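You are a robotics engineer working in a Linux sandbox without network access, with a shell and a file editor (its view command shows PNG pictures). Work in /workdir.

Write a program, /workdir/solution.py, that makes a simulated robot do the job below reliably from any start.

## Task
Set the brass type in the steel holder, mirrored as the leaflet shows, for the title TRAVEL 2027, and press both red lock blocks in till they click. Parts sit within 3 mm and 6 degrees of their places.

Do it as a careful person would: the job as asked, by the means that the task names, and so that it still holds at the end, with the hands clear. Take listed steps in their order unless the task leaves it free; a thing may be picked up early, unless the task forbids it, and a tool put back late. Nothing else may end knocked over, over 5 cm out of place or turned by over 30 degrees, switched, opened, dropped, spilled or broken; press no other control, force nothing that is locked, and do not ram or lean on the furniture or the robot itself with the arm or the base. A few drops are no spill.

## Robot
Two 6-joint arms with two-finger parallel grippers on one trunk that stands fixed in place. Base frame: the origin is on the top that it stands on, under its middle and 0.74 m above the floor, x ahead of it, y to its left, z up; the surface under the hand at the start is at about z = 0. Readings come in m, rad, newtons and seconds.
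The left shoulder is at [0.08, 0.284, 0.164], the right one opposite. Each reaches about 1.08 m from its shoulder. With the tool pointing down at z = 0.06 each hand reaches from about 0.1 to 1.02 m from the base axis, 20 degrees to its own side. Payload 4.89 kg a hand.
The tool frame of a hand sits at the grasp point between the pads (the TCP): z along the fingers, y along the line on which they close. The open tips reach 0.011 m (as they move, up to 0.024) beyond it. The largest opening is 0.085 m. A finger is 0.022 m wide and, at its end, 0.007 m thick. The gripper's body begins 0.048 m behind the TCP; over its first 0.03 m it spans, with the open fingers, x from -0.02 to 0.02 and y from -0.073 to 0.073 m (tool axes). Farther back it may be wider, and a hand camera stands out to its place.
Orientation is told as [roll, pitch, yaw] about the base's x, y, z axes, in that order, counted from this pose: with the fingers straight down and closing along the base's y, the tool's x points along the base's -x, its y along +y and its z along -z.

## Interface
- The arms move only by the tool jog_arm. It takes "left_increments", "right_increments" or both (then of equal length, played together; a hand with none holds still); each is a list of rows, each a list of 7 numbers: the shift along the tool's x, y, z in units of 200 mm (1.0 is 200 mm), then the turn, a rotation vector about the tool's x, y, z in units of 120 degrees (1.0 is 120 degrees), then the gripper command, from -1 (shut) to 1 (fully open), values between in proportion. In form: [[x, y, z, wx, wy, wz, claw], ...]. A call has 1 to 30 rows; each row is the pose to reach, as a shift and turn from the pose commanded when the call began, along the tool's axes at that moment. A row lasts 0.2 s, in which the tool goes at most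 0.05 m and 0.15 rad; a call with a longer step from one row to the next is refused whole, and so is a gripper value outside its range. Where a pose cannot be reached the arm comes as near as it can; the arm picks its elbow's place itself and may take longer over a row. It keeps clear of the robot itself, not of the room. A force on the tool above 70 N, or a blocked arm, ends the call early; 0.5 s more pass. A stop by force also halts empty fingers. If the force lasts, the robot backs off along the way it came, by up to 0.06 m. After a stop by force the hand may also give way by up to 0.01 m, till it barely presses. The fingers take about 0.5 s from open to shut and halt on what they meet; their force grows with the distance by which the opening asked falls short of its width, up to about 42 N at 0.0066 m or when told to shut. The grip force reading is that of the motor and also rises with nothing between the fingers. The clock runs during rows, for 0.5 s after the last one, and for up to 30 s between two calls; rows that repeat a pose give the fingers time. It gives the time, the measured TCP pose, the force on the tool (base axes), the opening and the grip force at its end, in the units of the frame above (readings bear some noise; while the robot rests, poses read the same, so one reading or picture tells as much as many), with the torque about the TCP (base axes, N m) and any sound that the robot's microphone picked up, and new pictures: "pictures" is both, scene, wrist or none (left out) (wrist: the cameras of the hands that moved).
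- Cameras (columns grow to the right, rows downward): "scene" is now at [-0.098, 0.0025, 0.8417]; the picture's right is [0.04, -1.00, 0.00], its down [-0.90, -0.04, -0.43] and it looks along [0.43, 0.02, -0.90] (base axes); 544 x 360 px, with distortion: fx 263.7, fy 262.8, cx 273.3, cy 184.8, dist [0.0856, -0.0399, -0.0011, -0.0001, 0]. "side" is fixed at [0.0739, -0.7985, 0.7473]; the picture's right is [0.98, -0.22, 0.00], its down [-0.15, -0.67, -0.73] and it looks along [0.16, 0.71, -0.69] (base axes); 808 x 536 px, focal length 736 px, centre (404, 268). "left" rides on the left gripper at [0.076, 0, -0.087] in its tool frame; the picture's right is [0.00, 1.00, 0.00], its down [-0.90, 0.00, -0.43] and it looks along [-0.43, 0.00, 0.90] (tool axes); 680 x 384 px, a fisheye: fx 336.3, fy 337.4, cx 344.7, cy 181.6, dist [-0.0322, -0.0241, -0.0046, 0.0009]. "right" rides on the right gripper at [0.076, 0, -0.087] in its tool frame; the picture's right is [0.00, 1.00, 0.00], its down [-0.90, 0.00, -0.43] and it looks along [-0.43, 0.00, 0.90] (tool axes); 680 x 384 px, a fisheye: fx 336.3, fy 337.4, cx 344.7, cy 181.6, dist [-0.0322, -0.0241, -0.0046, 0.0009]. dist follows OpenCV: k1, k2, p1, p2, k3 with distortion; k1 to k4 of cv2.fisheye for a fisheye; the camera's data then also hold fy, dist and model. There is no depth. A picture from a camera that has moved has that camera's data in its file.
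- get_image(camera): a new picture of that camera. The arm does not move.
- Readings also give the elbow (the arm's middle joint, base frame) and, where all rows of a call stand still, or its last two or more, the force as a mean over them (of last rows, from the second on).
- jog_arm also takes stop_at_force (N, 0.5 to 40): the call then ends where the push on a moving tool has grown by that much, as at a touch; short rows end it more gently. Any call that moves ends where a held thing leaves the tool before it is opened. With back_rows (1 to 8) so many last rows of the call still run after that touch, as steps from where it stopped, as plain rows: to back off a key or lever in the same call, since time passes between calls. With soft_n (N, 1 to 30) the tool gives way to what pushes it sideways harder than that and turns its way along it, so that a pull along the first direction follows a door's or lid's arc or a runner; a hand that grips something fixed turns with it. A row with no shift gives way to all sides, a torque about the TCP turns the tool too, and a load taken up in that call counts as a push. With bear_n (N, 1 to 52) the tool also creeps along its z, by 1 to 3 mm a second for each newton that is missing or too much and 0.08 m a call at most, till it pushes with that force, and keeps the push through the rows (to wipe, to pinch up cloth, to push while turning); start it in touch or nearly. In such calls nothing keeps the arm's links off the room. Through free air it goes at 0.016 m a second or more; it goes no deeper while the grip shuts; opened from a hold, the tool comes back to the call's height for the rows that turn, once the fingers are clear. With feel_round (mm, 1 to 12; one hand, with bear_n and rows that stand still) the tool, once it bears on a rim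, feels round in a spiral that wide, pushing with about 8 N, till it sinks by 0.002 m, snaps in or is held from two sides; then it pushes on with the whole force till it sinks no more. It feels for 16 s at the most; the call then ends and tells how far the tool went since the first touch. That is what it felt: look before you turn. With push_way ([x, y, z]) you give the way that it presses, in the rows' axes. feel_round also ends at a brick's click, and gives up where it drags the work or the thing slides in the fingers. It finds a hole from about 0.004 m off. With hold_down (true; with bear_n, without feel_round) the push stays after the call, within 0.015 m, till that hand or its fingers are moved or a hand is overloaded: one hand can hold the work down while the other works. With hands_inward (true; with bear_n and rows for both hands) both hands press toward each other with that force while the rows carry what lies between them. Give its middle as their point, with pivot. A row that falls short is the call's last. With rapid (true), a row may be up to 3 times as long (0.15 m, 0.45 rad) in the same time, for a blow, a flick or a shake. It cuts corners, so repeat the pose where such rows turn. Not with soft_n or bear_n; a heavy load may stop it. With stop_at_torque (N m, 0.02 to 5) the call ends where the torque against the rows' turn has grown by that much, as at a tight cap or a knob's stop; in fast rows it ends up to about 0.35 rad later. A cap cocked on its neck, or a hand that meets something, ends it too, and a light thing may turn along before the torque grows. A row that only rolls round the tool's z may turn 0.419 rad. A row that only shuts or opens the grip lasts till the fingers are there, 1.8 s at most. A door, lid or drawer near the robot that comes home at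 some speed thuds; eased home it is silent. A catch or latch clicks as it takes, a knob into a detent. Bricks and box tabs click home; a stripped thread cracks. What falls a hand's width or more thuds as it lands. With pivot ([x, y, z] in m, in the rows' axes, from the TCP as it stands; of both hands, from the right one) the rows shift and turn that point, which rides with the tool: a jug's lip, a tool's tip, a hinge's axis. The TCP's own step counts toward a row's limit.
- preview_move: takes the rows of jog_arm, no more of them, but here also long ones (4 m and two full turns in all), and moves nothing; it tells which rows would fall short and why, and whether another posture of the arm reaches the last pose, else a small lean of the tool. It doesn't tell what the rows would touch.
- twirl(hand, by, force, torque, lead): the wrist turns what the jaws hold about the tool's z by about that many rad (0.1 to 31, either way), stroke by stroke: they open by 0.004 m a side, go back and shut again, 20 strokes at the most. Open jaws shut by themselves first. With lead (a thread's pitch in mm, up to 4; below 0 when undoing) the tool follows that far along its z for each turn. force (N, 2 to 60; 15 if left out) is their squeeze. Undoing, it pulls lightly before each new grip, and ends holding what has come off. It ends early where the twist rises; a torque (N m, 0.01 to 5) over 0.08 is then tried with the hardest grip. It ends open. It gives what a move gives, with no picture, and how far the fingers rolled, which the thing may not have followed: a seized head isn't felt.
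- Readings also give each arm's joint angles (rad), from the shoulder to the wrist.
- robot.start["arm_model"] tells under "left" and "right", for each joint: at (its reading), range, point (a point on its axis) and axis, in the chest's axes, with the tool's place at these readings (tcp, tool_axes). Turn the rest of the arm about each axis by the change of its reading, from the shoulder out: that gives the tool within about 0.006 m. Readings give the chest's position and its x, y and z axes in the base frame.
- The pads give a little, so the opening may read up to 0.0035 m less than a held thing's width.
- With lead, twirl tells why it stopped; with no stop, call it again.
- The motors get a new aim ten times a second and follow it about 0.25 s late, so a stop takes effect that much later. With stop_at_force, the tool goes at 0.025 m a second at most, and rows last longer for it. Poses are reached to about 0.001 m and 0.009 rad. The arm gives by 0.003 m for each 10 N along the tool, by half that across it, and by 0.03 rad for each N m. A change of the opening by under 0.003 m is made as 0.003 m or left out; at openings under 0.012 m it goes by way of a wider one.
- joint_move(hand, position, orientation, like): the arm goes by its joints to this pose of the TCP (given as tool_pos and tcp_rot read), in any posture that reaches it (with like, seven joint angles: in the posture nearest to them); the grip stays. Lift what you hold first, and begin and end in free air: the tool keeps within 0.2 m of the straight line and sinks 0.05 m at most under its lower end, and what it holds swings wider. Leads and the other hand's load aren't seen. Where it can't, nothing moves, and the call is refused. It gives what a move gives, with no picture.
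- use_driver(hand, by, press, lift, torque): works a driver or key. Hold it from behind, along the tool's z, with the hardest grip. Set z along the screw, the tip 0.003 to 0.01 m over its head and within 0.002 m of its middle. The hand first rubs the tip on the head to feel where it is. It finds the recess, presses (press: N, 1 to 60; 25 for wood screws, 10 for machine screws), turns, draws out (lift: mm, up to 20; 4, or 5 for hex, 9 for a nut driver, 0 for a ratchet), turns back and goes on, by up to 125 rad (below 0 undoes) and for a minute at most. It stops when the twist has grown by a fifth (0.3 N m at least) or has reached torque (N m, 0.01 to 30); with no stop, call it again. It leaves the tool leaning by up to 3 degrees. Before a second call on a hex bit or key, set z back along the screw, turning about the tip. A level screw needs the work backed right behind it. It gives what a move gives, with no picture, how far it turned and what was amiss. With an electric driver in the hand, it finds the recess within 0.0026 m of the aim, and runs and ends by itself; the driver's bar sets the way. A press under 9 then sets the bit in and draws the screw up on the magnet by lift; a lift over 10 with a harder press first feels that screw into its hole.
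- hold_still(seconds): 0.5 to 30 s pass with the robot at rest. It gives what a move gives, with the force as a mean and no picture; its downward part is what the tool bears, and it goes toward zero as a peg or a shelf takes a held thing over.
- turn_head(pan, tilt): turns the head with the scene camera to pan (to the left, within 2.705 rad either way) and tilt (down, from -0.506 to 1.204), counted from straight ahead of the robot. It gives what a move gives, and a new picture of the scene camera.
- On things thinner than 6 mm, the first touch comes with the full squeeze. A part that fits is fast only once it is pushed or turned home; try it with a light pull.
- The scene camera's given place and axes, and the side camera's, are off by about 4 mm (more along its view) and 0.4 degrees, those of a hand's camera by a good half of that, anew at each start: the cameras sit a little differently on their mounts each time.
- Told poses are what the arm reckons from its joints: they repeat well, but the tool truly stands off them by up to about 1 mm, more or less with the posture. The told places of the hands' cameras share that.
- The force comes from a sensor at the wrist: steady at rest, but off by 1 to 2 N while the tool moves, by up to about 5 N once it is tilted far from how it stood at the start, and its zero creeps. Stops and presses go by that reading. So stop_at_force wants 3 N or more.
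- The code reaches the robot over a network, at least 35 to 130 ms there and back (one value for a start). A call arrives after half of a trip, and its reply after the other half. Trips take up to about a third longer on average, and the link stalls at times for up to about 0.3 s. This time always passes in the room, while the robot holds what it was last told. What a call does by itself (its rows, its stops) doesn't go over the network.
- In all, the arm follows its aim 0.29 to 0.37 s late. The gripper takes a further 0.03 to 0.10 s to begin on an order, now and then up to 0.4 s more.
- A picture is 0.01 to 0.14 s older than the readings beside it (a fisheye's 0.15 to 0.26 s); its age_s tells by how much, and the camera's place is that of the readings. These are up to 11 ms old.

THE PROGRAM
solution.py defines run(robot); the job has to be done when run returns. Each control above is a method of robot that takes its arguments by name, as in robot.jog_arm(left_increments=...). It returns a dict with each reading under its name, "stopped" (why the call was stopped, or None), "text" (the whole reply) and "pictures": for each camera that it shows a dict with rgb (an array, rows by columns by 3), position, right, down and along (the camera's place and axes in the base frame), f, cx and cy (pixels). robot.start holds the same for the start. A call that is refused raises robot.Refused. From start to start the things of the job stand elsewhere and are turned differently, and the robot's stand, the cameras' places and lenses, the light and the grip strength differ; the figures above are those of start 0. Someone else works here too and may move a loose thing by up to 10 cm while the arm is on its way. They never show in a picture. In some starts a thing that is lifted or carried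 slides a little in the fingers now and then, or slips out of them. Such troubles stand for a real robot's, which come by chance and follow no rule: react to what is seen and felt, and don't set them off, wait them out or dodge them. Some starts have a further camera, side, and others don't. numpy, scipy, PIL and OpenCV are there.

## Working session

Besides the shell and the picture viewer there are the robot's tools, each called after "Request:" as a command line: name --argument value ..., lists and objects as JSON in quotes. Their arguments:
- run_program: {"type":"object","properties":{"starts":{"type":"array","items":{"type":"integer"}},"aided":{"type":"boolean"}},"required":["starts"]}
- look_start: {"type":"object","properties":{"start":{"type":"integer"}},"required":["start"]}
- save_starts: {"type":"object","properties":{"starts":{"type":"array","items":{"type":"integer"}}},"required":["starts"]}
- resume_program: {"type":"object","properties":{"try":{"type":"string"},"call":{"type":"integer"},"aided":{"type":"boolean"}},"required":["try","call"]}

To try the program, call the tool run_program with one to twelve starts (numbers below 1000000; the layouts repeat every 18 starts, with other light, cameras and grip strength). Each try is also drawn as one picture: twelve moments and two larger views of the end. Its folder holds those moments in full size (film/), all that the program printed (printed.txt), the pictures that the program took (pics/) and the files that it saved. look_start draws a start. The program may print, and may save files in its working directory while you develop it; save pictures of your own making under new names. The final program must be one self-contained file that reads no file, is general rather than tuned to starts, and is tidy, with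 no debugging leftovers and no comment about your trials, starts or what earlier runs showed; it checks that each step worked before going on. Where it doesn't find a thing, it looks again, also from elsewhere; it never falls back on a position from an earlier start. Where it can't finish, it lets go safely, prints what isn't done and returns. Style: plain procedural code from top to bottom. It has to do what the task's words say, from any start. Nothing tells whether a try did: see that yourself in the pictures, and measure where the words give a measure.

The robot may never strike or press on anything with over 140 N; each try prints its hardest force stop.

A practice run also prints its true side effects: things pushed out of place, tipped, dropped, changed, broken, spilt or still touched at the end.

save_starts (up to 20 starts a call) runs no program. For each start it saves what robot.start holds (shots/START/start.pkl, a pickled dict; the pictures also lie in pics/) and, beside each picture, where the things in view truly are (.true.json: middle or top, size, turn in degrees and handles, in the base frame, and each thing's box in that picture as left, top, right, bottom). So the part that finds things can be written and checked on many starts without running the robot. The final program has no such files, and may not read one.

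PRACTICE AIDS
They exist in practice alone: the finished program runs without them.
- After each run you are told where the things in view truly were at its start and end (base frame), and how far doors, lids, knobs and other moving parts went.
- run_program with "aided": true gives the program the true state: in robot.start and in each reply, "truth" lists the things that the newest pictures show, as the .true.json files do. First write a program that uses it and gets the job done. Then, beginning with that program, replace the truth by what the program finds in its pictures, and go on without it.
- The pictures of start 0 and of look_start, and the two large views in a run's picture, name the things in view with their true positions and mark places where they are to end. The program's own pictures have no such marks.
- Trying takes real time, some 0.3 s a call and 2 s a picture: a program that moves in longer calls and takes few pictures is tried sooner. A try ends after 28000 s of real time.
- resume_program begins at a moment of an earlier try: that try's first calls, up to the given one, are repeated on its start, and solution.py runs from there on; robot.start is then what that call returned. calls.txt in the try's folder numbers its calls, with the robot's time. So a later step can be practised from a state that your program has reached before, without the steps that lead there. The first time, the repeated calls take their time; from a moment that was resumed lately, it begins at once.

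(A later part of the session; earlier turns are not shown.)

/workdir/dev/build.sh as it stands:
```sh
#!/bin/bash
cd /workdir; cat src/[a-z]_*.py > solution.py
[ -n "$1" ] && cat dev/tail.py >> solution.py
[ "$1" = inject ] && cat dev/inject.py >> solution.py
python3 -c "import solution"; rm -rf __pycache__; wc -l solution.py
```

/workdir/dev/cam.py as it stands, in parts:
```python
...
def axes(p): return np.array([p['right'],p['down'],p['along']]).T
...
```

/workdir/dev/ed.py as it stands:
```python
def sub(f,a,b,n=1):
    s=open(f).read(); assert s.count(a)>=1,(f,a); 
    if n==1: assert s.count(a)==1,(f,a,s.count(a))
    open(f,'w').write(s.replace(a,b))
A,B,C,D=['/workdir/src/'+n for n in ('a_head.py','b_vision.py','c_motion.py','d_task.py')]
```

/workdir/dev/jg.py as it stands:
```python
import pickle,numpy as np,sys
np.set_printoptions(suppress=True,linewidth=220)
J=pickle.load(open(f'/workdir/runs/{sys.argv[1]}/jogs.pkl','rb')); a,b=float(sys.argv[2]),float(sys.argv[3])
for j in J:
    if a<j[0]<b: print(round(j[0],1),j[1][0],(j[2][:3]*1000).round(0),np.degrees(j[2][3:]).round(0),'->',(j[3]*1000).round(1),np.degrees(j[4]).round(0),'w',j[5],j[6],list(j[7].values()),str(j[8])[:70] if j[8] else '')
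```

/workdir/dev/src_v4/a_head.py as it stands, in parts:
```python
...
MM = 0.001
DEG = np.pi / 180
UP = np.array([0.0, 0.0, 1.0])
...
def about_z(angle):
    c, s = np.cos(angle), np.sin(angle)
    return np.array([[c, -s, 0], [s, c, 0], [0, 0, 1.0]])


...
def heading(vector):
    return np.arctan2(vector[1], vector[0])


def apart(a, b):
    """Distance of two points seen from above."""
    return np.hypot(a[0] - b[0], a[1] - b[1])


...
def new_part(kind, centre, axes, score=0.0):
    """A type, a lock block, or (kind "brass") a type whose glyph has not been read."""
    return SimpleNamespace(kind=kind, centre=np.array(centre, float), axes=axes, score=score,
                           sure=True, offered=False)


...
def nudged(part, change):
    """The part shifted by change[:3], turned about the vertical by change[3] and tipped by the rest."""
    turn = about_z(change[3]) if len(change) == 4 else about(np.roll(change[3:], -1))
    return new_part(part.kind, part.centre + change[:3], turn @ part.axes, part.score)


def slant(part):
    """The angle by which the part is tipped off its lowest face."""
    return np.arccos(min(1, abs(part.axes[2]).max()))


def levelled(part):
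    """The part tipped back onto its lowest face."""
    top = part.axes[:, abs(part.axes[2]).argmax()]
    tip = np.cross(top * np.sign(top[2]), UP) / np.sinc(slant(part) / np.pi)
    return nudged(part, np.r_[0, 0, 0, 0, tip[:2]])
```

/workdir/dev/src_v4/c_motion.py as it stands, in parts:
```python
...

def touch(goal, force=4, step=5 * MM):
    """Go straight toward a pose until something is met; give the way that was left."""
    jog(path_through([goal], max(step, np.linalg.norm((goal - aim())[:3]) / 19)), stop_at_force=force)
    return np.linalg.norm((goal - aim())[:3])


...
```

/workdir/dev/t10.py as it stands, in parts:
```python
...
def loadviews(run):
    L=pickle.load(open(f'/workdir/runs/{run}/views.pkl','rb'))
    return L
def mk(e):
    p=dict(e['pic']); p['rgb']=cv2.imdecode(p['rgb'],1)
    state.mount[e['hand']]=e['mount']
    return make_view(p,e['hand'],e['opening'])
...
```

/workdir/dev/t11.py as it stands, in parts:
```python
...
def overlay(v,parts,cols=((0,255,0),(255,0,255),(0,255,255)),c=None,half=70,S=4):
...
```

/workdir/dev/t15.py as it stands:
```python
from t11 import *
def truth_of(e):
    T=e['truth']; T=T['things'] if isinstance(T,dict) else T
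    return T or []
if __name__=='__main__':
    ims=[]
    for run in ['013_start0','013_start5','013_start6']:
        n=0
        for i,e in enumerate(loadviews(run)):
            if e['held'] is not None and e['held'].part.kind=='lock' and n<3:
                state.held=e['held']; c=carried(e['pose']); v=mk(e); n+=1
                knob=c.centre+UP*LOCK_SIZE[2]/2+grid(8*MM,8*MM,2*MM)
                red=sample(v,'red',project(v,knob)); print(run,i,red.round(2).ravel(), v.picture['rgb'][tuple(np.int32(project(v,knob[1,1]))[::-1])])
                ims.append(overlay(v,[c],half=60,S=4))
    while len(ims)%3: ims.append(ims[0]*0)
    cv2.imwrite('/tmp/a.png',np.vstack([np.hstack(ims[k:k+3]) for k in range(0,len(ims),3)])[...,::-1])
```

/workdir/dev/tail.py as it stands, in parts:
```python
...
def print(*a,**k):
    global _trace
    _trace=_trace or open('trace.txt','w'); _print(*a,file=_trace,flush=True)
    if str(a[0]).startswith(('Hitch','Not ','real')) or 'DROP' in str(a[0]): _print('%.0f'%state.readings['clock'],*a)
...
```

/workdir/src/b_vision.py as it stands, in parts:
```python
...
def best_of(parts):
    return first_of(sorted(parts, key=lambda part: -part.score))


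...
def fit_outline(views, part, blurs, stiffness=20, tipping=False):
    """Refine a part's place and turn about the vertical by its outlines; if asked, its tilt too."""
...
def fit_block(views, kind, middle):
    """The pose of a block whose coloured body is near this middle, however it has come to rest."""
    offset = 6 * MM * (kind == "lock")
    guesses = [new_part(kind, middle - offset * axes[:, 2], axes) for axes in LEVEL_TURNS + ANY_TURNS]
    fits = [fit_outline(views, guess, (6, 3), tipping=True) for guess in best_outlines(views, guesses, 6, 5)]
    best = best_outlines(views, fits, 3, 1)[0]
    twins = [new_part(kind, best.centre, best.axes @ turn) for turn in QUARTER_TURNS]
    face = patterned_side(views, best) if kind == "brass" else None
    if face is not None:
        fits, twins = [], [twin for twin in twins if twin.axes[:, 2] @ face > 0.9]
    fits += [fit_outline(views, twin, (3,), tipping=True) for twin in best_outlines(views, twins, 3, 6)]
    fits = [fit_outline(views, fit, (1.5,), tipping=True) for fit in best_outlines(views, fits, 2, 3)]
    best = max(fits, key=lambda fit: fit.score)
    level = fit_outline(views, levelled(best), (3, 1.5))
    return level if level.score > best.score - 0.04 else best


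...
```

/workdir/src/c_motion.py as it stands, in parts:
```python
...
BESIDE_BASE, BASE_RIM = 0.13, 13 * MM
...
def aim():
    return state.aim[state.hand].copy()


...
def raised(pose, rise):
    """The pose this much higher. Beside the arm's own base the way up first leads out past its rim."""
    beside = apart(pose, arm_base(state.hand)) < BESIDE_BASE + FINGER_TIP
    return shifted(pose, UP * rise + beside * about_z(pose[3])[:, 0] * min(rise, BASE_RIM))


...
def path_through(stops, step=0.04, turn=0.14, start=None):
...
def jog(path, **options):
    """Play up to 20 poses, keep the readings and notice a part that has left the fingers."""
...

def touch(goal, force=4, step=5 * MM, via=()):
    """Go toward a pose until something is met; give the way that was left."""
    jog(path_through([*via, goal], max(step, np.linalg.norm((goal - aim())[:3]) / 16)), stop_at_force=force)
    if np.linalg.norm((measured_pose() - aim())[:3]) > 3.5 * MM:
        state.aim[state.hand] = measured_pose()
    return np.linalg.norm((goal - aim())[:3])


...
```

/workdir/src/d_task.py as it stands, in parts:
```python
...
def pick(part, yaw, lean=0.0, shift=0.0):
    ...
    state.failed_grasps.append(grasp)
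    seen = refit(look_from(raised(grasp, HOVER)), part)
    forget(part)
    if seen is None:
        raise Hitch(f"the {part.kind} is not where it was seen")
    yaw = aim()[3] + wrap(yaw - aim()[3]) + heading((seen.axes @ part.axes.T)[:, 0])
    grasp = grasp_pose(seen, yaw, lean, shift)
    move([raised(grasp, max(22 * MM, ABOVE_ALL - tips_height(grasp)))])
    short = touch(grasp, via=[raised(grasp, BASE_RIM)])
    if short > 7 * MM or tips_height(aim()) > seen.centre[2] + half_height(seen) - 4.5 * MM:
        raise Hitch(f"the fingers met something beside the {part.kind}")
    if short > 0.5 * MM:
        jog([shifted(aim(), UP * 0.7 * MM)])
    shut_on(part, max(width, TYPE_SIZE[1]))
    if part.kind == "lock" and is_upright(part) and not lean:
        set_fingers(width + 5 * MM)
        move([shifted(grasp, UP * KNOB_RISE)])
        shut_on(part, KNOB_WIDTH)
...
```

```bash
cd /workdir && sed -n 1,62p runs/026_start13/trace.txt | cut -c1-250; cd dev; python3 jg.py 026_start13 155 164;  python3 jg.py 026_start13 216 226; grep -A6 "0.8727" ../runs/020_start13/trace.txt | cut -c1-200 | head -30
```

```text
  22.2 r survey()
  36.8 r locate_holder(7 views)
         fit_holder 4 H[ 176.9 -104.2] -19.99 n396 sh0.90 d [ 2.  -1.4  3.2] [-1.6 -1.9  0.9 -1.   3.2  0. ]
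  54.9   stock 7 views [diamond[221.   62.2  19.5] y90.2 up[0. 0. 1.] s0.99, A[159.  166.   19.5] y-90.0 up[0. 0. 1.] s0.98, 0[184.6 256.1  11.5] y73.8 up[0. 0. 1.] s0.98, E[220.7 218.   19.5] y-89.6 up[0. 0. 1.] s0.97, 2[158.9 114.2  19.5] y-90.6 up
  54.9 r examine(brass[274.6 138.7   8.4] y-178.6 up[ 1.   0.1 -0.1] s0.67?)
  94.7   stock 4 views [brass[276.2 138.    9. ] y2.4 up[1. 0. 0.] s0.62?] gone []
  94.7 r turn_up(brass[276.2 138.    9. ] y2.4 up[1. 0. 0.] s0.62)
  94.7 r move_aside(brass[276.2 138.    9. ] y2.4 up[1. 0. 0.] s0.62)
  94.7 r pick(brass[276.2 138.    9. ] y2.4 up[1. 0. 0.] s0.62, 0.0424, 0.0000, 0.0000)
 104.1 r   refit(view, brass[276.2 138.    9. ] y2.4 up[1. 0. 0.] s0.62) -> brass[275.9 138.    8.9] y0.4 up[1. 0. 0.] s0.66
 108.0 r   touch([275.9 138.   34.4]) -> 0.0000
 111.1 r set_down([-0.0873, -0.4363, 0.2618, -0.7854, 3.0543, 2.7053, 3.4034, 2.3562, -0.0873, -0.4363, 0.2618, -0.7854, 3.0543, 2.7053, 3.4034, 2.3562], 0.0000)
 117.5 r   touch([ 69.9 145.   26.2]) -> 0.0079
 120.6 r examine(brass[ 70.  145.1   9. ] y-5.1 up[1. 0. 0.] s0.00?)
 143.6   stock 4 views [brass[ 70.4 144.8   9. ] y-5.0 up[ 1. -0. -0.] s0.56?] gone []
 143.6 r turn_up(brass[ 70.4 144.8   9. ] y-5.0 up[ 1. -0. -0.] s0.56)
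 143.6 r pick(brass[ 70.4 144.8   9. ] y-5.0 up[ 1. -0. -0.] s0.56, -0.0880, 0.8727)
 155.8 r   refit(view, brass[ 70.4 144.8   9. ] y-5.0 up[ 1. -0. -0.] s0.56) -> brass[ 70.7 144.2   9. ] y-6.7 up[ 1. -0. -0.] s0.70
 159.8 r   touch([ 88.9 142.1  25.9]) -> 0.0000
 162.4     jog {} [ 89.2 142.2  97. ] w 0.0 stopped in row 5 (right hand): the held thing left the tool; the commanded pose is now the measured one []
Hitch with the T: a part slipped out of the fingers.
 185.6   stock 4 views [brass[ 81.6 144.9   9. ] y1.5 up[ 1.  0. -0.] s0.57?] gone []
 185.6 r examine(brass[ 81.6 144.9   9. ] y1.5 up[ 1.  0. -0.] s0.57?)
 209.6   stock 4 views [brass[ 81.4 144.6   9. ] y1.8 up[1. 0. 0.] s0.55?] gone []
 209.6 r turn_up(brass[ 81.4 144.6   9. ] y1.8 up[1. 0. 0.] s0.55)
 209.6 r pick(brass[ 81.4 144.6   9. ] y1.8 up[1. 0. 0.] s0.55, 0.0307, 0.8727)
 217.1 r   refit(view, brass[ 81.4 144.6   9. ] y1.8 up[1. 0. 0.] s0.55) -> brass[ 81.8 144.2   9. ] y1.6 up[1. 0. 0.] s0.72
 221.2 r   touch([100.2 144.7  25.9]) -> 0.0000
 224.1     jog {} [100.  144.3  96.9] w 0.0 stopped in row 5 (right hand): the held thing left the tool; the commanded pose is now the measured one []
Hitch with the T: a part slipped out of the fingers.
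 247.4   stock 4 views [brass[ 95.1 177.8   6.7] y24.1 up[ 1.  0. -0.] s0.64?] gone []
 247.4 r examine(brass[ 95.1 177.8   6.7] y24.1 up[ 1.  0. -0.] s0.64?)
 271.3   stock 4 views [brass[ 95.3 177.2   9. ] y23.7 up[1. 0. 0.] s0.68?] gone []
 271.3 r turn_up(brass[ 95.3 177.2   9. ] y23.7 up[1. 0. 0.] s0.68)
 271.3 r move_aside(brass[ 95.3 177.2   9. ] y23.7 up[1. 0. 0.] s0.68)
 271.3 r pick(brass[ 95.3 177.2   9. ] y23.7 up[1. 0. 0.] s0.68, -1.1574, 0.0000, 0.0000)
 274.6 r   refit(view, brass[ 95.3 177.2   9. ] y23.7 up[1. 0. 0.] s0.68) -> brass[ 95.2 177.1   9. ] y22.7 up[1. 0. 0.] s0.63
 278.6 r   touch([ 95.2 177.1  34.5]) -> 0.0000
 281.6 r set_down([-1.6581, -2.0071, -1.3090, -2.3562, 1.4835, 1.1345, 1.8326, 0.7854, -0.0873, -0.4363, 0.2618, -0.7854, 3.0543, 2.7053, 3.4034, 2.3562], 0.0000)
 288.7 r   touch([ 70.  144.9  26.5]) -> 0.0081
 291.8 r examine(brass[ 69.8 145.3   9. ] y-4.9 up[ 1. -0.  0.] s0.00?)
 314.9   stock 4 views [brass[ 70.2 144.9   9. ] y-5.3 up[ 1. -0. -0.] s0.54?] gone []
 314.9 r turn_up(brass[ 70.2 144.9   9. ] y-5.3 up[ 1. -0. -0.] s0.54)
 314.9 r pick(brass[ 70.2 144.9   9. ] y-5.3 up[ 1. -0. -0.] s0.54, -0.0921, 0.8727)
 327.1 r   refit(view, brass[ 70.2 144.9   9. ] y-5.3 up[ 1. -0. -0.] s0.54) -> brass[ 70.7 144.9   9. ] y-4.9 up[ 1. -0. -0.] s0.71
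 331.1 r   touch([ 89.  143.3  26. ]) -> 0.0000
 334.2 r set_down([3054.3 2705.3 3403.4], -0.5236)
 346.4 r   touch([ 83.6 143.8  26.1]) -> 0.0093
 349.7 r examine(brass[ 70.3 145.5  11.5] y-4.9 up[0. 0. 1.] s0.00?)
 372.3   stock 4 views [T[ 71.7 145.3  11.5] y-5.0 up[0. 0. 1.] s0.98] gone []
 372.3 r pick(T[ 71.7 145.3  11.5] y-5.0 up[0. 0. 1.] s0.98, -0.0864, 0, -0.0030)
 377.4 r   refit(view, T[ 71.7 145.3  11.5] y-5.0 up[0. 0. 1.] s0.98) -> T[ 71.9 145.1  11.5] y-4.9 up[0. 0. 1.] s0.99
 381.4 r   touch([ 68.9 145.3  37. ]) -> 0.0000
 384.5 r insert(slot:T)
 388.1 r   refit(view, T[ 233.9 -101.5   71.9] y-20.0 up[-0. -0.  1.] s0.00) -> T[ 234.  -101.8   71.9] y-20.5 up[-0. -0.  1.] s0.97
         fit_holder 1 H[ 176.5 -104.2] -20.04 n39 sh0.85 d [-0.3 -0.1 -0.8] 
 392.0 r   touch([ 232.1 -100.5   53.2]) -> 0.0015
 395.4 r   touch([ 237.4 -102.4   55.5], 4, 0.0015) -> 0.0013
         fit_holder 1 H[ 177.  -104.3] -20.10 n39 sh0.85 d [ 0.2 -0.2 -1.8] 
 398.1 r   refit(view, T[ 237.6 -103.1   29.5] y-20.0 up[0. 0. 1.] s0.00) -> T[ 238.3 -103.    29.5] y-20.2 up[0. 0. 1.] s1.00
 399.7 r survey()
 416.2   stock 7 views 0 views gone []
155.8 r [ 89. 143.  76.] [-5.  4. 50.] -> [ 89.4 142.3  75.7] [-0. 50. -5.] w 0.0353 [ 0.  -0.6  0.7] ['wrist'] 
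157.3 r [ 89. 142.  62.] [-7.  6. 50.] -> [ 88.1 142.2  62.5] [ 0. 50. -7.] w 0.0353 [ 0.3 -0.7  1.3] [] 
159.8 r [ 89. 142.  26.] [-7.  6. 50.] -> [ 89.3 142.6  26.2] [ 0. 50. -7.] w 0.0353 [-0.4 -0.3  1.1] [4] 
161.0 r [ 89. 142.  26.] [-7.  6. 50.] -> [ 89.3 142.5  25.9] [ 0. 50. -7.] w 0.0257 [-0.5 -0.6  0.7] [] 
162.4 r [ 89. 142.  97.] [-7.  6. 50.] -> [ 89.2 142.2  97. ] [ 0. 50. -7.] w 0.0 [-0.4 -0.9  0.2] [] stopped in row 5 (right hand): the held thing left the tool; the comma
163.6 r [ 89. 142.  97.] [-7.  6. 50.] -> [ 89.2 142.4  97.3] [ 0. 50. -7.] w 0.0099 [-0.3 -0.7  0.2] [] 
217.1 r [100. 145.  76.] [ 2. -2. 50.] -> [100.  145.5  76.1] [ 0. 50.  2.] w 0.0353 [-0.8 -0.5  0.4] ['wrist'] 
218.7 r [100. 145.  62.] [ 2. -1. 50.] -> [ 99.9 144.8  62.5] [-1. 50.  1.] w 0.0353 [ 0.4 -0.5  0.7] [] 
221.2 r [100. 145.  26.] [ 2. -1. 50.] -> [100.5 144.6  25.4] [ 1. 50.  2.] w 0.0353 [-0.3 -0.6  1.4] [4] 
222.4 r [100. 145.  26.] [ 2. -1. 50.] -> [100.5 144.5  25.4] [ 1. 50.  2.] w 0.0251 [-0.3 -1.   1.3] [] 
224.1 r [100. 145.  97.] [ 2. -1. 50.] -> [100.  144.3  96.9] [ 1. 50.  2.] w 0.0 [-0.5 -0.1  0.2] [] stopped in row 5 (right hand): the held thing left the tool; the comma
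225.3 r [100. 145.  97.] [ 2. -1. 50.] -> [100.1 144.3  96.8] [ 1. 50.  2.] w 0.0099 [-0.5 -0.2 -0.1] [] 
 142.2 r pick(brass[ 70.1 145.5   9. ] y-25.0 up[ 1. -0. -0.] s0.57, -0.4370, 0.8727)
 154.8 r   refit(view, brass[ 70.1 145.5   9. ] y-25.0 up[ 1. -0. -0.] s0.57) -> brass[ 70.6 145.4   9. ] y-25.1 up[ 1. -0. -0.] s0.74
 158.7 r   touch([ 87.2 137.6  26. ]) -> 0.0000
 161.6 r set_down([2705.3 3054.3 2356.2], -0.5236)
 173.7 r   touch([ 82.8 139.   25.6]) -> 0.0093
 199.4   stock 4 views [T[ 71.7 144.9  11.5] y-25.3 up[0. 0. 1.] s0.99] gone []
 199.4 r   examine(brass[ 70.2 145.3  11.5] y-25.0 up[-0. -0.  1.] s0.00?) -> T[ 71.7 144.9  11.5] y-25.3 up[0. 0. 1.] s0.99
```

```bash
cd /workdir && python3 - <<'EOF'
import glob,re,pickle,os
import numpy as np
for d in sorted(glob.glob('runs/0*_start*')):
    if not os.path.exists(d+'/trace.txt'):
        f=d+'/printed.txt'
        if not os.path.exists(f): continue
    else: f=d+'/trace.txt'
    L=open(f).read().splitlines()
    out=[]
    for i,l in enumerate(L):
        m=re.search(r'^\s*([\d.]+) \w pick\((\w+)\[.*s[\d.]+\??, ([-\d.]+), ([-\d.]+)',l)
        if m:
            lean=float(m.group(4))
            nxt=[]
            for k in L[i+1:i+8]:
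                if re.search(r'set_down|insert|Hitch',k): nxt=k; break
            res='S' if 'slipped' in nxt else 'h' if 'Hitch' in nxt else '.'
            out.append((abs(lean)>0.3,res))
    if out: print(d[5:], 'lean:',''.join(r for l,r in out if l).ljust(12),'vert:',''.join(r for l,r in out if not l), 'slips all:',sum('slipped' in l for l in L))
EOF
```

```text
012_start0 lean:              vert: ......................... slips all: 0
012_start5 lean:              vert: ........................ slips all: 0
013_start0 lean:              vert: ................ slips all: 0
013_start1 lean: hhhhhhhh     vert: . slips all: 0
013_start5 lean:              vert: ...............h.h...... slips all: 0
013_start6 lean: ...          vert: ..........S............ slips all: 2
014_start20 lean:              vert: ........ slips all: 0
014_start21 lean:              vert: ......... slips all: 0
014_start22 lean:              vert: ......... slips all: 0
014_start25 lean:              vert: ......... slips all: 1
014_start26 lean:              vert: ......... slips all: 0
014_start28 lean:              vert: ........ slips all: 1
014_start32 lean:              vert: ......... slips all: 0
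014_start33 lean:              vert: ........ slips all: 0
014_start34 lean:              vert: ........ slips all: 0
014_start35 lean:              vert: .......... slips all: 0
015_start1 lean: .            vert: ...............h..h slips all: 0
015_start11 lean: ..           vert: ................ slips all: 0
015_start13 lean: ..hh         vert: ..........h.....h slips all: 1
015_start17 lean:              vert: . slips all: 0
015_start2 lean:              vert: ............... slips all: 0
015_start3 lean: hh.          vert: .............. slips all: 0
015_start4 lean: .            vert: ...........h... slips all: 0
015_start7 lean:              vert: ................ slips all: 2
015_start8 lean: .            vert: ......h.h........... slips all: 0
015_start9 lean: .            vert: ....h slips all: 0
020_start10 lean: hhhhhhhhhhhhh vert: . slips all: 0
020_start11 lean: ..           vert: ............... slips all: 0
020_start12 lean: .            vert: ................... slips all: 1
020_start13 lean: .h..hS.      vert: ................. slips all: 2
020_start17 lean: .            vert: ............... slips all: 0
020_start3 lean: hhhhhhhhhhhhh vert:  slips all: 0
020_start6 lean: .hhhhhhhhhhhhh vert: ........S..... slips all: 1
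020_start7 lean: h            vert: .............. slips all: 0
020_start8 lean: .            vert: ................. slips all: 0
020_start9 lean: .hhhhhhhhhhh. vert: .h.....h............... slips all: 0
026_start10 lean: .            vert: ................ slips all: 0
026_start11 lean: ..hh.        vert: .............. slips all: 0
026_start13 lean: SS.hhhhhhh   vert: ... slips all: 2
026_start2 lean: .            vert: ....h........... slips all: 0
026_start3 lean: .            vert: .............. slips all: 0
026_start4 lean: hhhhS..      vert: ............... slips all: 1
026_start5 lean: h.           vert: ................ slips all: 0
026_start6 lean: .h..         vert: .................. slips all: 0
026_start7 lean: hhhhh.       vert: .............. slips all: 0
026_start9 lean: ...          vert: ................ slips all: 0
```

```bash
cd /workdir/dev && cat t10.py t11.py t24.py t30.py load.py | head -150
```

```text
from load import *
import sys
def loadviews(run):
    L=pickle.load(open(f'/workdir/runs/{run}/views.pkl','rb'))
    return L
def mk(e):
    p=dict(e['pic']); p['rgb']=cv2.imdecode(p['rgb'],1)
    state.mount[e['hand']]=e['mount']
    return make_view(p,e['hand'],e['opening'])
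if __name__=='__main__':
  for run in sys.argv[1:]:
    L=loadviews(run); n=0
    for i,e in enumerate(L):
        if e['held'] is not None and e['truth']:
            state.held=e['held']; c=carried(e['pose'])
            T=e['truth']; T=T['things'] if isinstance(T,dict) else T
            ts=[t for t in T if t['name'] in NAMES]
            if not ts: continue
            t=min(ts,key=lambda t:np.linalg.norm(t['centre']-c.centre))
            v=mk(e); s=refit(v,c)
            A=attitude(e['pose'])
            print(run,i,e['hand'][0],round(e['clock'],1),c.kind,'truth-exp(tool)',((t['centre']-c.centre)@A*1000).round(1),'seen-exp(tool)',None if s is None else ((s.centre-c.centre)@A*1000).round(1),t['tilt'],'held',(e['held'].part.centre*1000).round(1), 'mount',(e['mount']*1000).round(1))
            n+=1
            if n>12: break
from t10 import *
def overlay(v,parts,cols=((0,255,0),(255,0,255),(0,255,255)),c=None,half=70,S=4):
    img=cv2.resize(v.picture['rgb'],None,fx=S,fy=S,interpolation=cv2.INTER_CUBIC)
    for p,col in zip(parts,cols):
        if p is None: continue
        if p.kind in GLYPHS:
            for line in GLYPHS[p.kind]:
                q=np.c_[np.reshape(line,(-1,2))*1e-4,np.full(len(line)//2,.0115)]
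                cv2.polylines(img,[np.int32((project(v,p.centre+q@p.axes.T)+.5)*S)],True,col,1)
        else:
            for ch,sm in SHAPES['lock' if p.kind=='lock' else 'brass']:
                for q in project(v,p.centre+sm[:,0]@p.axes.T): cv2.circle(img,tuple(int(x) for x in (q+.5)*S),2,col,-1)
    c=project(v,parts[0].centre) if c is None else c
    x,y=int(c[0]),int(c[1]); x=np.clip(x,half,680-half); y=np.clip(y,half,384-half)
    return img[(y-half)*S:(y+half)*S,(x-half)*S:(x+half)*S]
if __name__=='__main__':
    ims=[]
    for run,i in [('012_start5',27),('012_start5',29),('012_start0',25)]:
        e=loadviews(run)[i]; state.held=e['held']; c=carried(e['pose']); v=mk(e); s=refit(v,c)
        ims.append(overlay(v,[c,s])); print(e['pic'].keys(),e['pic'].get('age_s'))
    cv2.imwrite('/tmp/a.png',np.hstack(ims)[...,::-1])
from t15 import *
from multiprocessing import Pool
def zaxis(t):
    a,y=np.radians(t['tilt']),np.radians(t['yaw']); return np.array([np.sin(a)*np.cos(y),np.sin(a)*np.sin(y),np.cos(a)])
def one(s):
    out=[]
    marks,H=pickle.load(open(f'../runs/014_start{s}/marks.pkl','rb')); L=loadviews(f'014_start{s}'); rng=np.random.default_rng(s)
    for m in marks:
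        if m[0]=='near' and m[1]['name'] in NAMES and (m[1]['tilt'] or 'lock' in m[1]['name']):
            t=m[1]; V=[mk(L[i]) for i in range(m[2],m[3])]; kind='lock' if 'lock' in t['name'] else 'brass'
            c=np.array(t['centre'])+rng.normal(0,.002,3)+zaxis(t)*.006*(kind=='lock'); t0=time.process_time()
            f=fit_block(V,kind,c)
            out.append(f"{s} {NAMES[t['name']]:8s} tilt {t['tilt']:3d} got {np.degrees(np.arccos(f.axes[2,2])):4.0f} zerr {np.degrees(np.arccos(min(1,f.axes[:,2]@zaxis(t)))):4.0f} d {((f.centre-t['centre'])*1000).round(1)} slant {np.degrees(slant(f)):3.0f} hh {half_height(f)*2000:.0f}/{(t['foot_top_z'][1]-t['foot_top_z'][0])*1000:.0f} score {f.score:.2f} t {time.process_time()-t0:.1f}")
    return out
if __name__=='__main__':
    cv2.setNumThreads(1)
    with Pool(8) as P:
        for o in P.map(one,[20,21,22,25,26,28,32,34]): print('\n'.join(o))
from t15 import *
import sys
def near(run,t):
    L=loadviews(run); return min(L,key=lambda e:abs(e['clock']-t))
if __name__=='__main__':
    e=near('015_start8',88); v=mk(e); p=new_part('T',[.1072,.0074,.0295],about_z(174.9*DEG))
    print(e['pose'],e['opening'])
    starts = [nudged(p, np.r_[shift, 0]) for shift in grid(7.5 * MM, 7.5 * MM, 2.5 * MM).reshape(-1, 3)]
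    differs = glyph_comparison(v, p)
    fit = fit_glyph([v], min(starts, key=lambda start: np.sum(differs(start) ** 2)), 3000); print(fit.score,fit.centre)
    a=overlay(v,[p,fit],half=60,S=4)
    cv2.imwrite('/tmp/a.png',np.hstack([cv2.resize(v.picture['rgb'],(850,480)),a])[...,::-1])
    for run in ['015_start13','015_start1','015_start8']:
        J=pickle.load(open(f'../runs/{run}/jogs.pkl','rb'))
        print(run,[(round(j[0]),float(j[5]),(j[3]*1000).round(1).tolist()) for j in J if (run=='015_start13' and (660<j[0]<670 or 1251<j[0]<1260 or 1366<j[0]<1375)) or (run=='015_start1' and (816<j[0]<824 or 983<j[0]<991)) or (run=='015_start8' and 516<j[0]<523)])
import pickle,time,sys,glob,os
exec(''.join(open(f).read() for f in sorted(glob.glob('/workdir/src/[a-z]_*.py'))))
from sheet import sheet
state.mount={h:np.zeros(6) for h in SIDE}
NAMES={'letter t type':'T','letter r type':'R','letter a type':'A','letter v type':'V','letter e type':'E','letter l type':'L','diamond type':'diamond','figure two type':'2','figure nought type':'0','figure seven type':'7','red lock block':'lock'}
def compare(parts,T,verbose=False):
    out=[]
    for p in parts:
        t=min([t for t in T if t['name'] in NAMES],key=lambda t:apart(t['centre'],p.centre))
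        d=(p.centre-t['centre'])*1000; k=NAMES[t['name']]
        e=np.degrees(wrap(heading(p.axes[:,0] if is_upright(p) else p.axes[:,2])-np.radians(t['yaw'])))
        if k in SAME_BOTH_WAYS and not t['tilt']: e=(e+90)%180-90
        bad=np.linalg.norm(d)>3 or abs(e)>2.5 or (k!=p.kind and not t['tilt']) or (t['tilt']==0)!=is_upright(p) or p.score<(0.88 if p.kind in GLYPHS else 0.6)
        if bad or verbose: print('    ','BAD' if bad else '   ',p.kind,k,t['tilt'],p.centre.round(3),'err',d.round(1),round(e,1),'up',p.axes[2].round(1),'score',round(p.score,2))
        out.append(id(t))
    return out
```

```bash
cd /workdir/dev && cat > t33.py <<'EOF'
from t11 import *
L=loadviews('026_start7')
E=[e for e in L if 612<e['clock']<636]
print([round(e['clock']) for e in E])
V=[mk(e) for e in E][-4:]
true=new_part('lock',[.1478,.3652,.013],about_z(126*DEG))
f=fit_block(V,'lock',true.centre+UP*.006)
print(f.centre,f.axes[2],f.score)
t=fit_outline(V,true,(3,1.5)); print('level',t.centre,np.degrees(heading(t.axes[:,0])),t.score)
ims=[overlay(v,[t,f],half=45,S=4) for v in V]
cv2.imwrite('/tmp/a.png',np.vstack([np.hstack(ims),np.hstack([cv2.resize(v.picture['rgb'],(720,406)) for v in V[1:3]])])[...,::-1])
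EOF
python3 t33.py
```

```text
[614, 624, 634]
[0.1478 0.3652 0.025 ] [ 0.  0. -1.] 0.0
level [0.1478 0.3652 0.013 ] 126.0 0.0Traceback (most recent call last):
  File "/workdir/dev/t33.py", line 11, in <module>
    cv2.imwrite('/tmp/a.png',np.vstack([np.hstack(ims),np.hstack([cv2.resize(v.picture['rgb'],(720,406)) for v in V[1:3]])])[...,::-1])
                             ~~~~~~~~~^^^^^^^^^^^^^^^^^^^^^^^^^^^^^^^^^^^^^^^^^^^^^^^^^^^^^^^^^^^^^^^^^^^^^^^^^^^^^^^^^^^^^^
    return _nx.concatenate(arrs, 0, dtype=dtype, casting=casting)
           ~~~~~~~~~~~~~~~^^^^^^^^^^^^^^^^^^^^^^^^^^^^^^^^^^^^^^^
ValueError: all the input array dimensions except for the concatenation axis must match exactly, but along dimension 1, the array at index 0 has size 1080 and the array at index 1 has size 1440
```

View /tmp/a.png

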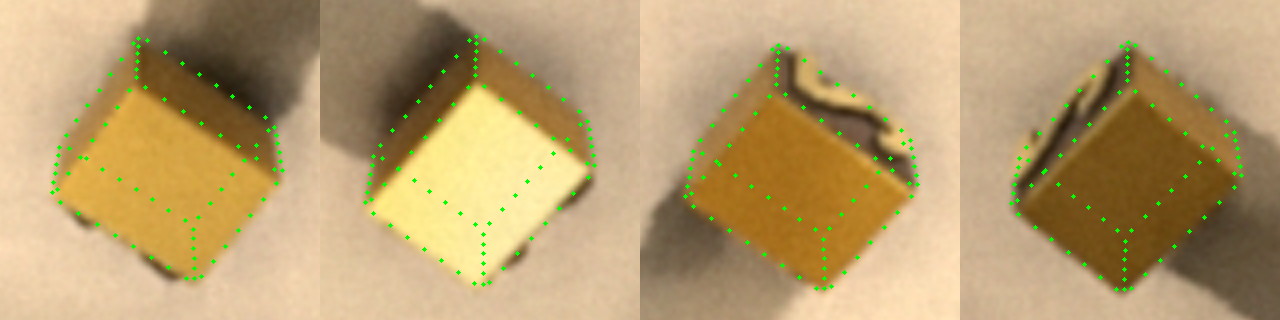

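```bash
cd /workdir/dev && cat > t33.py <<'EOF'
from t11 import *
L=loadviews('026_start7')
print([round(e['clock']) for e in L if 560<e['clock']<700])
E=[e for e in L if 656.5<e['clock']<668]
print([round(e['clock']) for e in E])
V=[mk(e) for e in E][-4:]
true=new_part('lock',[.1478,.3652,.013],about_z(126*DEG))
f=fit_block(V,'lock',true.centre+UP*.006)
print(f.centre,f.axes[2],f.score)
t=fit_outline(V,true,(3,1.5)); print('level',t.centre,np.degrees(heading(t.axes[:,0])),t.score)
ims=[overlay(v,[t,f],half=45,S=4) for v in V]
cv2.imwrite('/tmp/a.png',np.vstack([np.hstack(ims),np.hstack([cv2.resize(v.picture['rgb'],(720,406)) for v in V[1:3]])])[...,::-1])
EOF
python3 t33.py
```

```text
[581, 594, 609, 614, 624, 634, 642, 651, 653, 655, 656, 663, 665, 666, 668, 674, 681, 683, 684, 686, 694, 696, 698, 699]
[663, 665, 666]
[0.14676952 0.36546296 0.01814651] [0.04825917 0.21739743 0.97488943] 0.6096641747107424
level [0.14755647 0.3651264  0.01430202] 126.2466408456452 0.5411400457673026Traceback (most recent call last):
  File "/workdir/dev/t33.py", line 12, in <module>
    cv2.imwrite('/tmp/a.png',np.vstack([np.hstack(ims),np.hstack([cv2.resize(v.picture['rgb'],(720,406)) for v in V[1:3]])])[...,::-1])
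                             ~~~~~~~~~^^^^^^^^^^^^^^^^^^^^^^^^^^^^^^^^^^^^^^^^^^^^^^^^^^^^^^^^^^^^^^^^^^^^^^^^^^^^^^^^^^^^^^
    return _nx.concatenate(arrs, 0, dtype=dtype, casting=casting)
           ~~~~~~~~~~~~~~~^^^^^^^^^^^^^^^^^^^^^^^^^^^^^^^^^^^^^^^
ValueError: all the input array dimensions except for the concatenation axis must match exactly, but along dimension 1, the array at index 0 has size 1080 and the array at index 1 has size 1440
```

View /tmp/a.png

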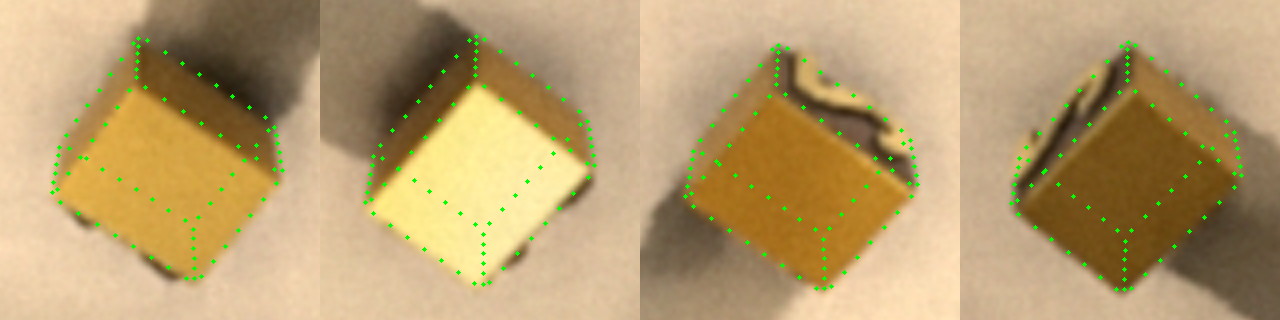

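```bash
cd /workdir/dev && sed -i "s/656.5<e\['clock'\]<668/657<e['clock']<669/" t33.py && python3 t33.py && echo OK
```

```text
[581, 594, 609, 614, 624, 634, 642, 651, 653, 655, 656, 663, 665, 666, 668, 674, 681, 683, 684, 686, 694, 696, 698, 699]
[663, 665, 666, 668]
[0.14677273 0.36546536 0.01808073] [-0.03578376 -0.2078503   0.97750589] 0.58463685341354
level [0.14767451 0.36503701 0.014022  ] 126.45898111618064 0.5406244418021364
OK
```

View /tmp/a.png

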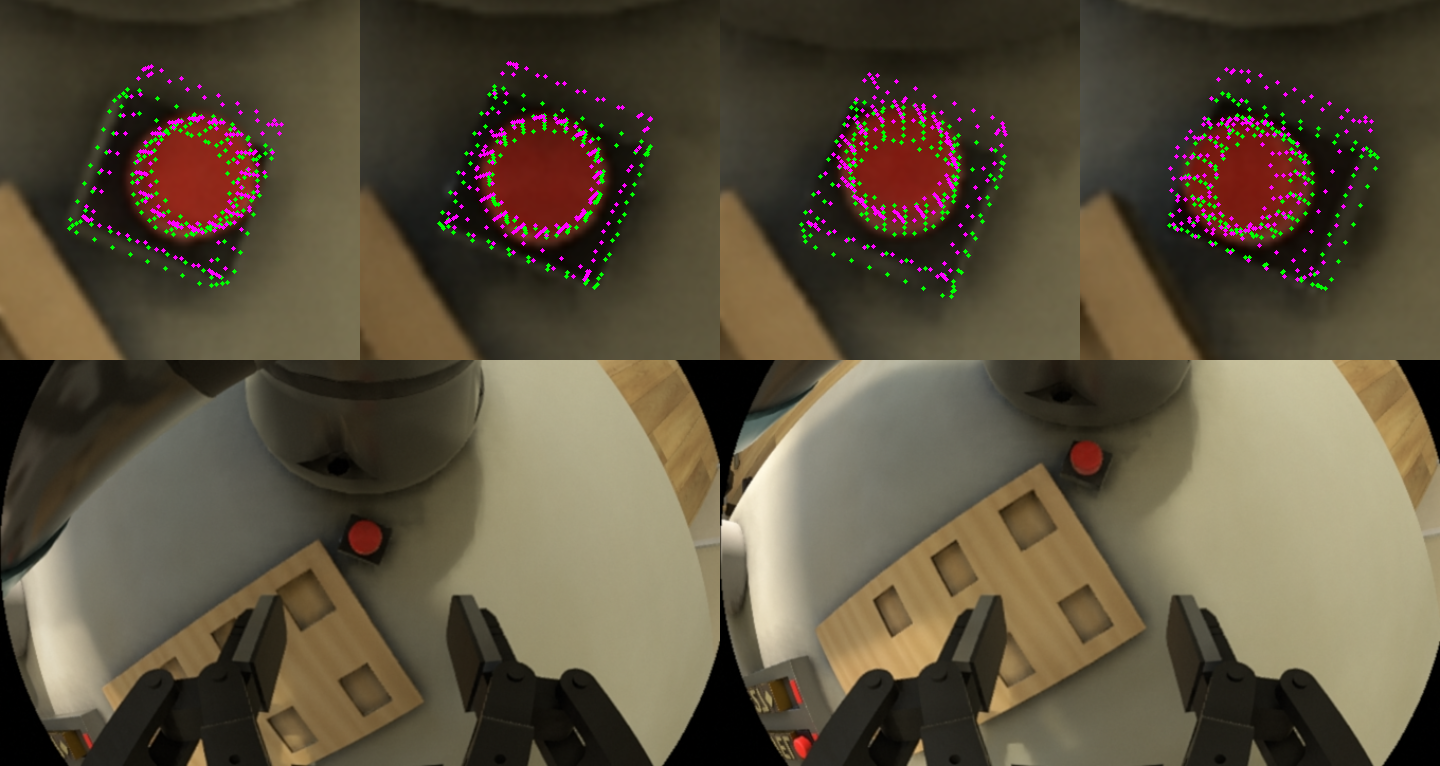

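```bash
cd /workdir/dev && python3 - <<'EOF'
from ed import *
sub(B,'''    level = fit_outline(views, levelled(best), (3, 1.5))
    return level if level.score > best.score - 0.04 else best
''','''    level = max((fit_outline(views, nudged(levelled(best), [0, 0, 0, turn]), (3, 1.5))
                 for turn in ([0, 90 * DEG] if abs(best.axes[2, 2]) > 0.7 else [0])), key=lambda fit: fit.score)
    global MARGIN; MARGIN=(best.score-level.score,slant(best))
    return level if level.score > best.score - 0.04 else best
''')
EOF
sed 's/ t {time.process_time()-t0:.1f}")/ margin {load.MARGIN[0]:.3f} {np.degrees(load.MARGIN[1]):.0f}")/; s/^from t15 import \*/from t15 import *; import load/' t24.py > t34.py; python3 t34.py | sort -k20 | awk '{print}' | cut -c1-140; python3 t33.py
```

```text
20 E        tilt  90 got   90 zerr   89 d [-0.6  0.3  0.1] slant   0 hh 25/25 score 0.51 margin -0.004 3
34 diamond  tilt  90 got   90 zerr   70 d [1.2 1.4 1.3] slant   0 hh 18/18 score 0.40 margin -0.007 2
34 lock     tilt   0 got    0 zerr    0 d [-0.8 -0.4  0.7] slant   0 hh 26/26 score 0.78 margin 0.001 0
20 lock     tilt   0 got  nan zerr    0 d [-0.2 -1.3 -0.2] slant   0 hh 26/26 score 0.68 margin 0.001 1
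21 A        tilt  90 got   90 zerr  110 d [0.7 0.1 0.1] slant   0 hh 18/18 score 0.52 margin 0.005 2
20 V        tilt  90 got   90 zerr  161 d [0.8 0.  0.3] slant   0 hh 18/18 score 0.57 margin 0.013 2
34 0        tilt  90 got   90 zerr   89 d [-0.2 -0.3  0.4] slant   0 hh 25/25 score 0.48 margin 0.013 9
26 E        tilt  90 got   90 zerr  160 d [0.7 0.1 1.1] slant   0 hh 18/18 score 0.55 margin 0.023 3
32 0        tilt  85 got   79 zerr   65 d [0.4 0.6 0.7] slant  22 hh 29/25 score 0.42 margin 0.113 22
25 lock     tilt  16 got   12 zerr    6 d [-0.4 -0.6 -0.9] slant  12 hh 31/31 score 0.72 margin 0.176 12
32 7        tilt  38 got   39 zerr   54 d [-0.2 -0.2  0.6] slant  39 hh 34/34 score 0.56 margin 0.277 39
34 R        tilt  63 got   58 zerr   45 d [ 0.4  0.1 -1. ] slant  42 hh 36/35 score 0.37 margin 0.203 42
20 diamond  tilt 127 got  128 zerr  105 d [ 0.6 -0.6  0. ] slant  38 hh 29/28 score 0.48 margin 0.201 38
22 2        tilt  90 got   90 zerr   93 d [ 0.4 -0.1 -0.3] slant   0 hh 18/18 score 0.67 margin 0.001 1
26 T        tilt  90 got   90 zerr   14 d [ 0.3 -0.3 -0.4] slant   0 hh 18/18 score 0.55 margin 0.001 1
28 2        tilt  90 got   90 zerr   91 d [ 0.3 -0.6 -0.2] slant   0 hh 25/25 score 0.55 margin 0.001 1
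28 7        tilt  90 got   90 zerr   91 d [ 0.3  0.2 -0.2] slant   0 hh 25/25 score 0.53 margin 0.002 1
28 diamond  tilt  90 got   90 zerr  180 d [ 1.  -0.   0.6] slant   0 hh 18/18 score 0.62 margin 0.004 2
28 0        tilt  90 got   90 zerr  161 d [ 0.4 -0.4  0.2] slant   0 hh 18/18 score 0.51 margin 0.007 7
22 L        tilt  90 got   90 zerr   16 d [ 0.4 -0.2  0.4] slant   0 hh 18/18 score 0.44 margin 0.017 4
25 E        tilt  90 got   90 zerr   12 d [ 0.4 -0.1  0.1] slant   0 hh 18/18 score 0.60 margin 0.018 4
22 lock     tilt  90 got   90 zerr    0 d [ 0.7 -0.1  0.6] slant   0 hh 22/22 score 0.53 margin 0.027 3
22 diamond  tilt  90 got   90 zerr  177 d [ 1.4 -0.2  0.2] slant   0 hh 18/18 score 0.51 margin 0.038 5
34 7        tilt  73 got   73 zerr    1 d [ 0.4  0.3 -0.3] slant  18 hh 26/24 score 0.45 margin 0.122 18
32 V        tilt 159 got  160 zerr   29 d [ 0.7  0.4 -0.1] slant  20 hh 30/31 score 0.55 margin 0.183 20
28 diamond  tilt 161 got  160 zerr   26 d [ 0.5 -0.1  0.9] slant  20 hh 31/31 score 0.55 margin 0.195 20
25 diamond  tilt 102 got  102 zerr   88 d [0.5 0.2 0. ] slant  12 hh 30/29 score 0.55 margin 0.208 12
26 diamond  tilt 124 got  123 zerr  113 d [ 0.6 -0.4 -0.5] slant  33 hh 28/28 score 0.54 margin 0.232 33
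21 L        tilt 112 got  115 zerr    4 d [ 1.1  0.3 -0.1] slant  25 hh 26/25 score 0.64 margin 0.254 25
26 7        tilt 143 got  142 zerr   51 d [ 0.7  0.2 -0.1] slant  38 hh 34/33 score 0.62 margin 0.303 38
[581, 594, 609, 614, 624, 634, 642, 651, 653, 655, 656, 663, 665, 666, 668, 674, 681, 683, 684, 686, 694, 696, 698, 699]
[663, 665, 666, 668]
[0.14776443 0.36515829 0.01368726] [-5.19561219e-17  7.15092230e-17  1.00000000e+00] 0.5450536765178131
level [0.14767451 0.36503701 0.014022  ] 126.45898111618064 0.5406244418021364/workdir/dev/t34.py:13: RuntimeWarning: invalid value encountered in arccos
  out.append(f"{s} {NAMES[t['name']]:8s} tilt {t['tilt']:3d} got {np.degrees(np.arccos(f.axes[2,2])):4.0f} zerr {np.degrees(np.arccos(min(1,f.axes[:,2]@zaxis(t)))):4.0f} d {((f.centre-t['centre'])*1000).round(1)} slant {np.degrees(slant(f)):3.0f} hh {half_height(f)*2000:.0f}/{(t['foot_top_z'][1]-t['foot_top_z'][0])*1000:.0f} score {f.score:.2f} margin {load.MARGIN[0]:.3f} {np.degrees(load.MARGIN[1]):.0f}")
```

```bash
cd /workdir/dev && python3 - <<'EOF'
from ed import *
sub(B,'''    level = max((fit_outline(views, nudged(levelled(best), [0, 0, 0, turn]), (3, 1.5))
                 for turn in ([0, 90 * DEG] if abs(best.axes[2, 2]) > 0.7 else [0])), key=lambda fit: fit.score)
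    global MARGIN; MARGIN=(best.score-level.score,slant(best))
    return level if level.score > best.score - 0.04 else best
''','''    turns = (0, 90 * DEG) if abs(best.axes[2, 2]) > 0.7 else (0,)
    level = best_of([fit_outline(views, nudged(levelled(best), [0, 0, 0, turn]), (3, 1.5)) for turn in turns])[0]
    return level if level.score > best.score - 0.08 else best
''')
sub(C,'''def touch(goal, force=4, step=5 * MM, via=()):
    """Go toward a pose until something is met; give the way that was left."""
    jog(path_through([*via, goal], max(step, np.linalg.norm((goal - aim())[:3]) / 16)), stop_at_force=force)
''','''def touch(goal, force=4, step=5 * MM):
    """Go straight toward a pose until something is met; give the way that was left."""
    jog(path_through([goal], max(step, np.linalg.norm((goal - aim())[:3]) / 19)), stop_at_force=force)
''')
sub(D,'''    short = touch(grasp, via=[raised(grasp, BASE_RIM)])
''','''    if apart(aim(), grasp) > BASE_RIM / 2:
        touch(raised(grasp, BASE_RIM))
    short = touch(grasp)
''')
EOF
cd /workdir; dev/build.sh dev
```

```text
1516 solution.py
```

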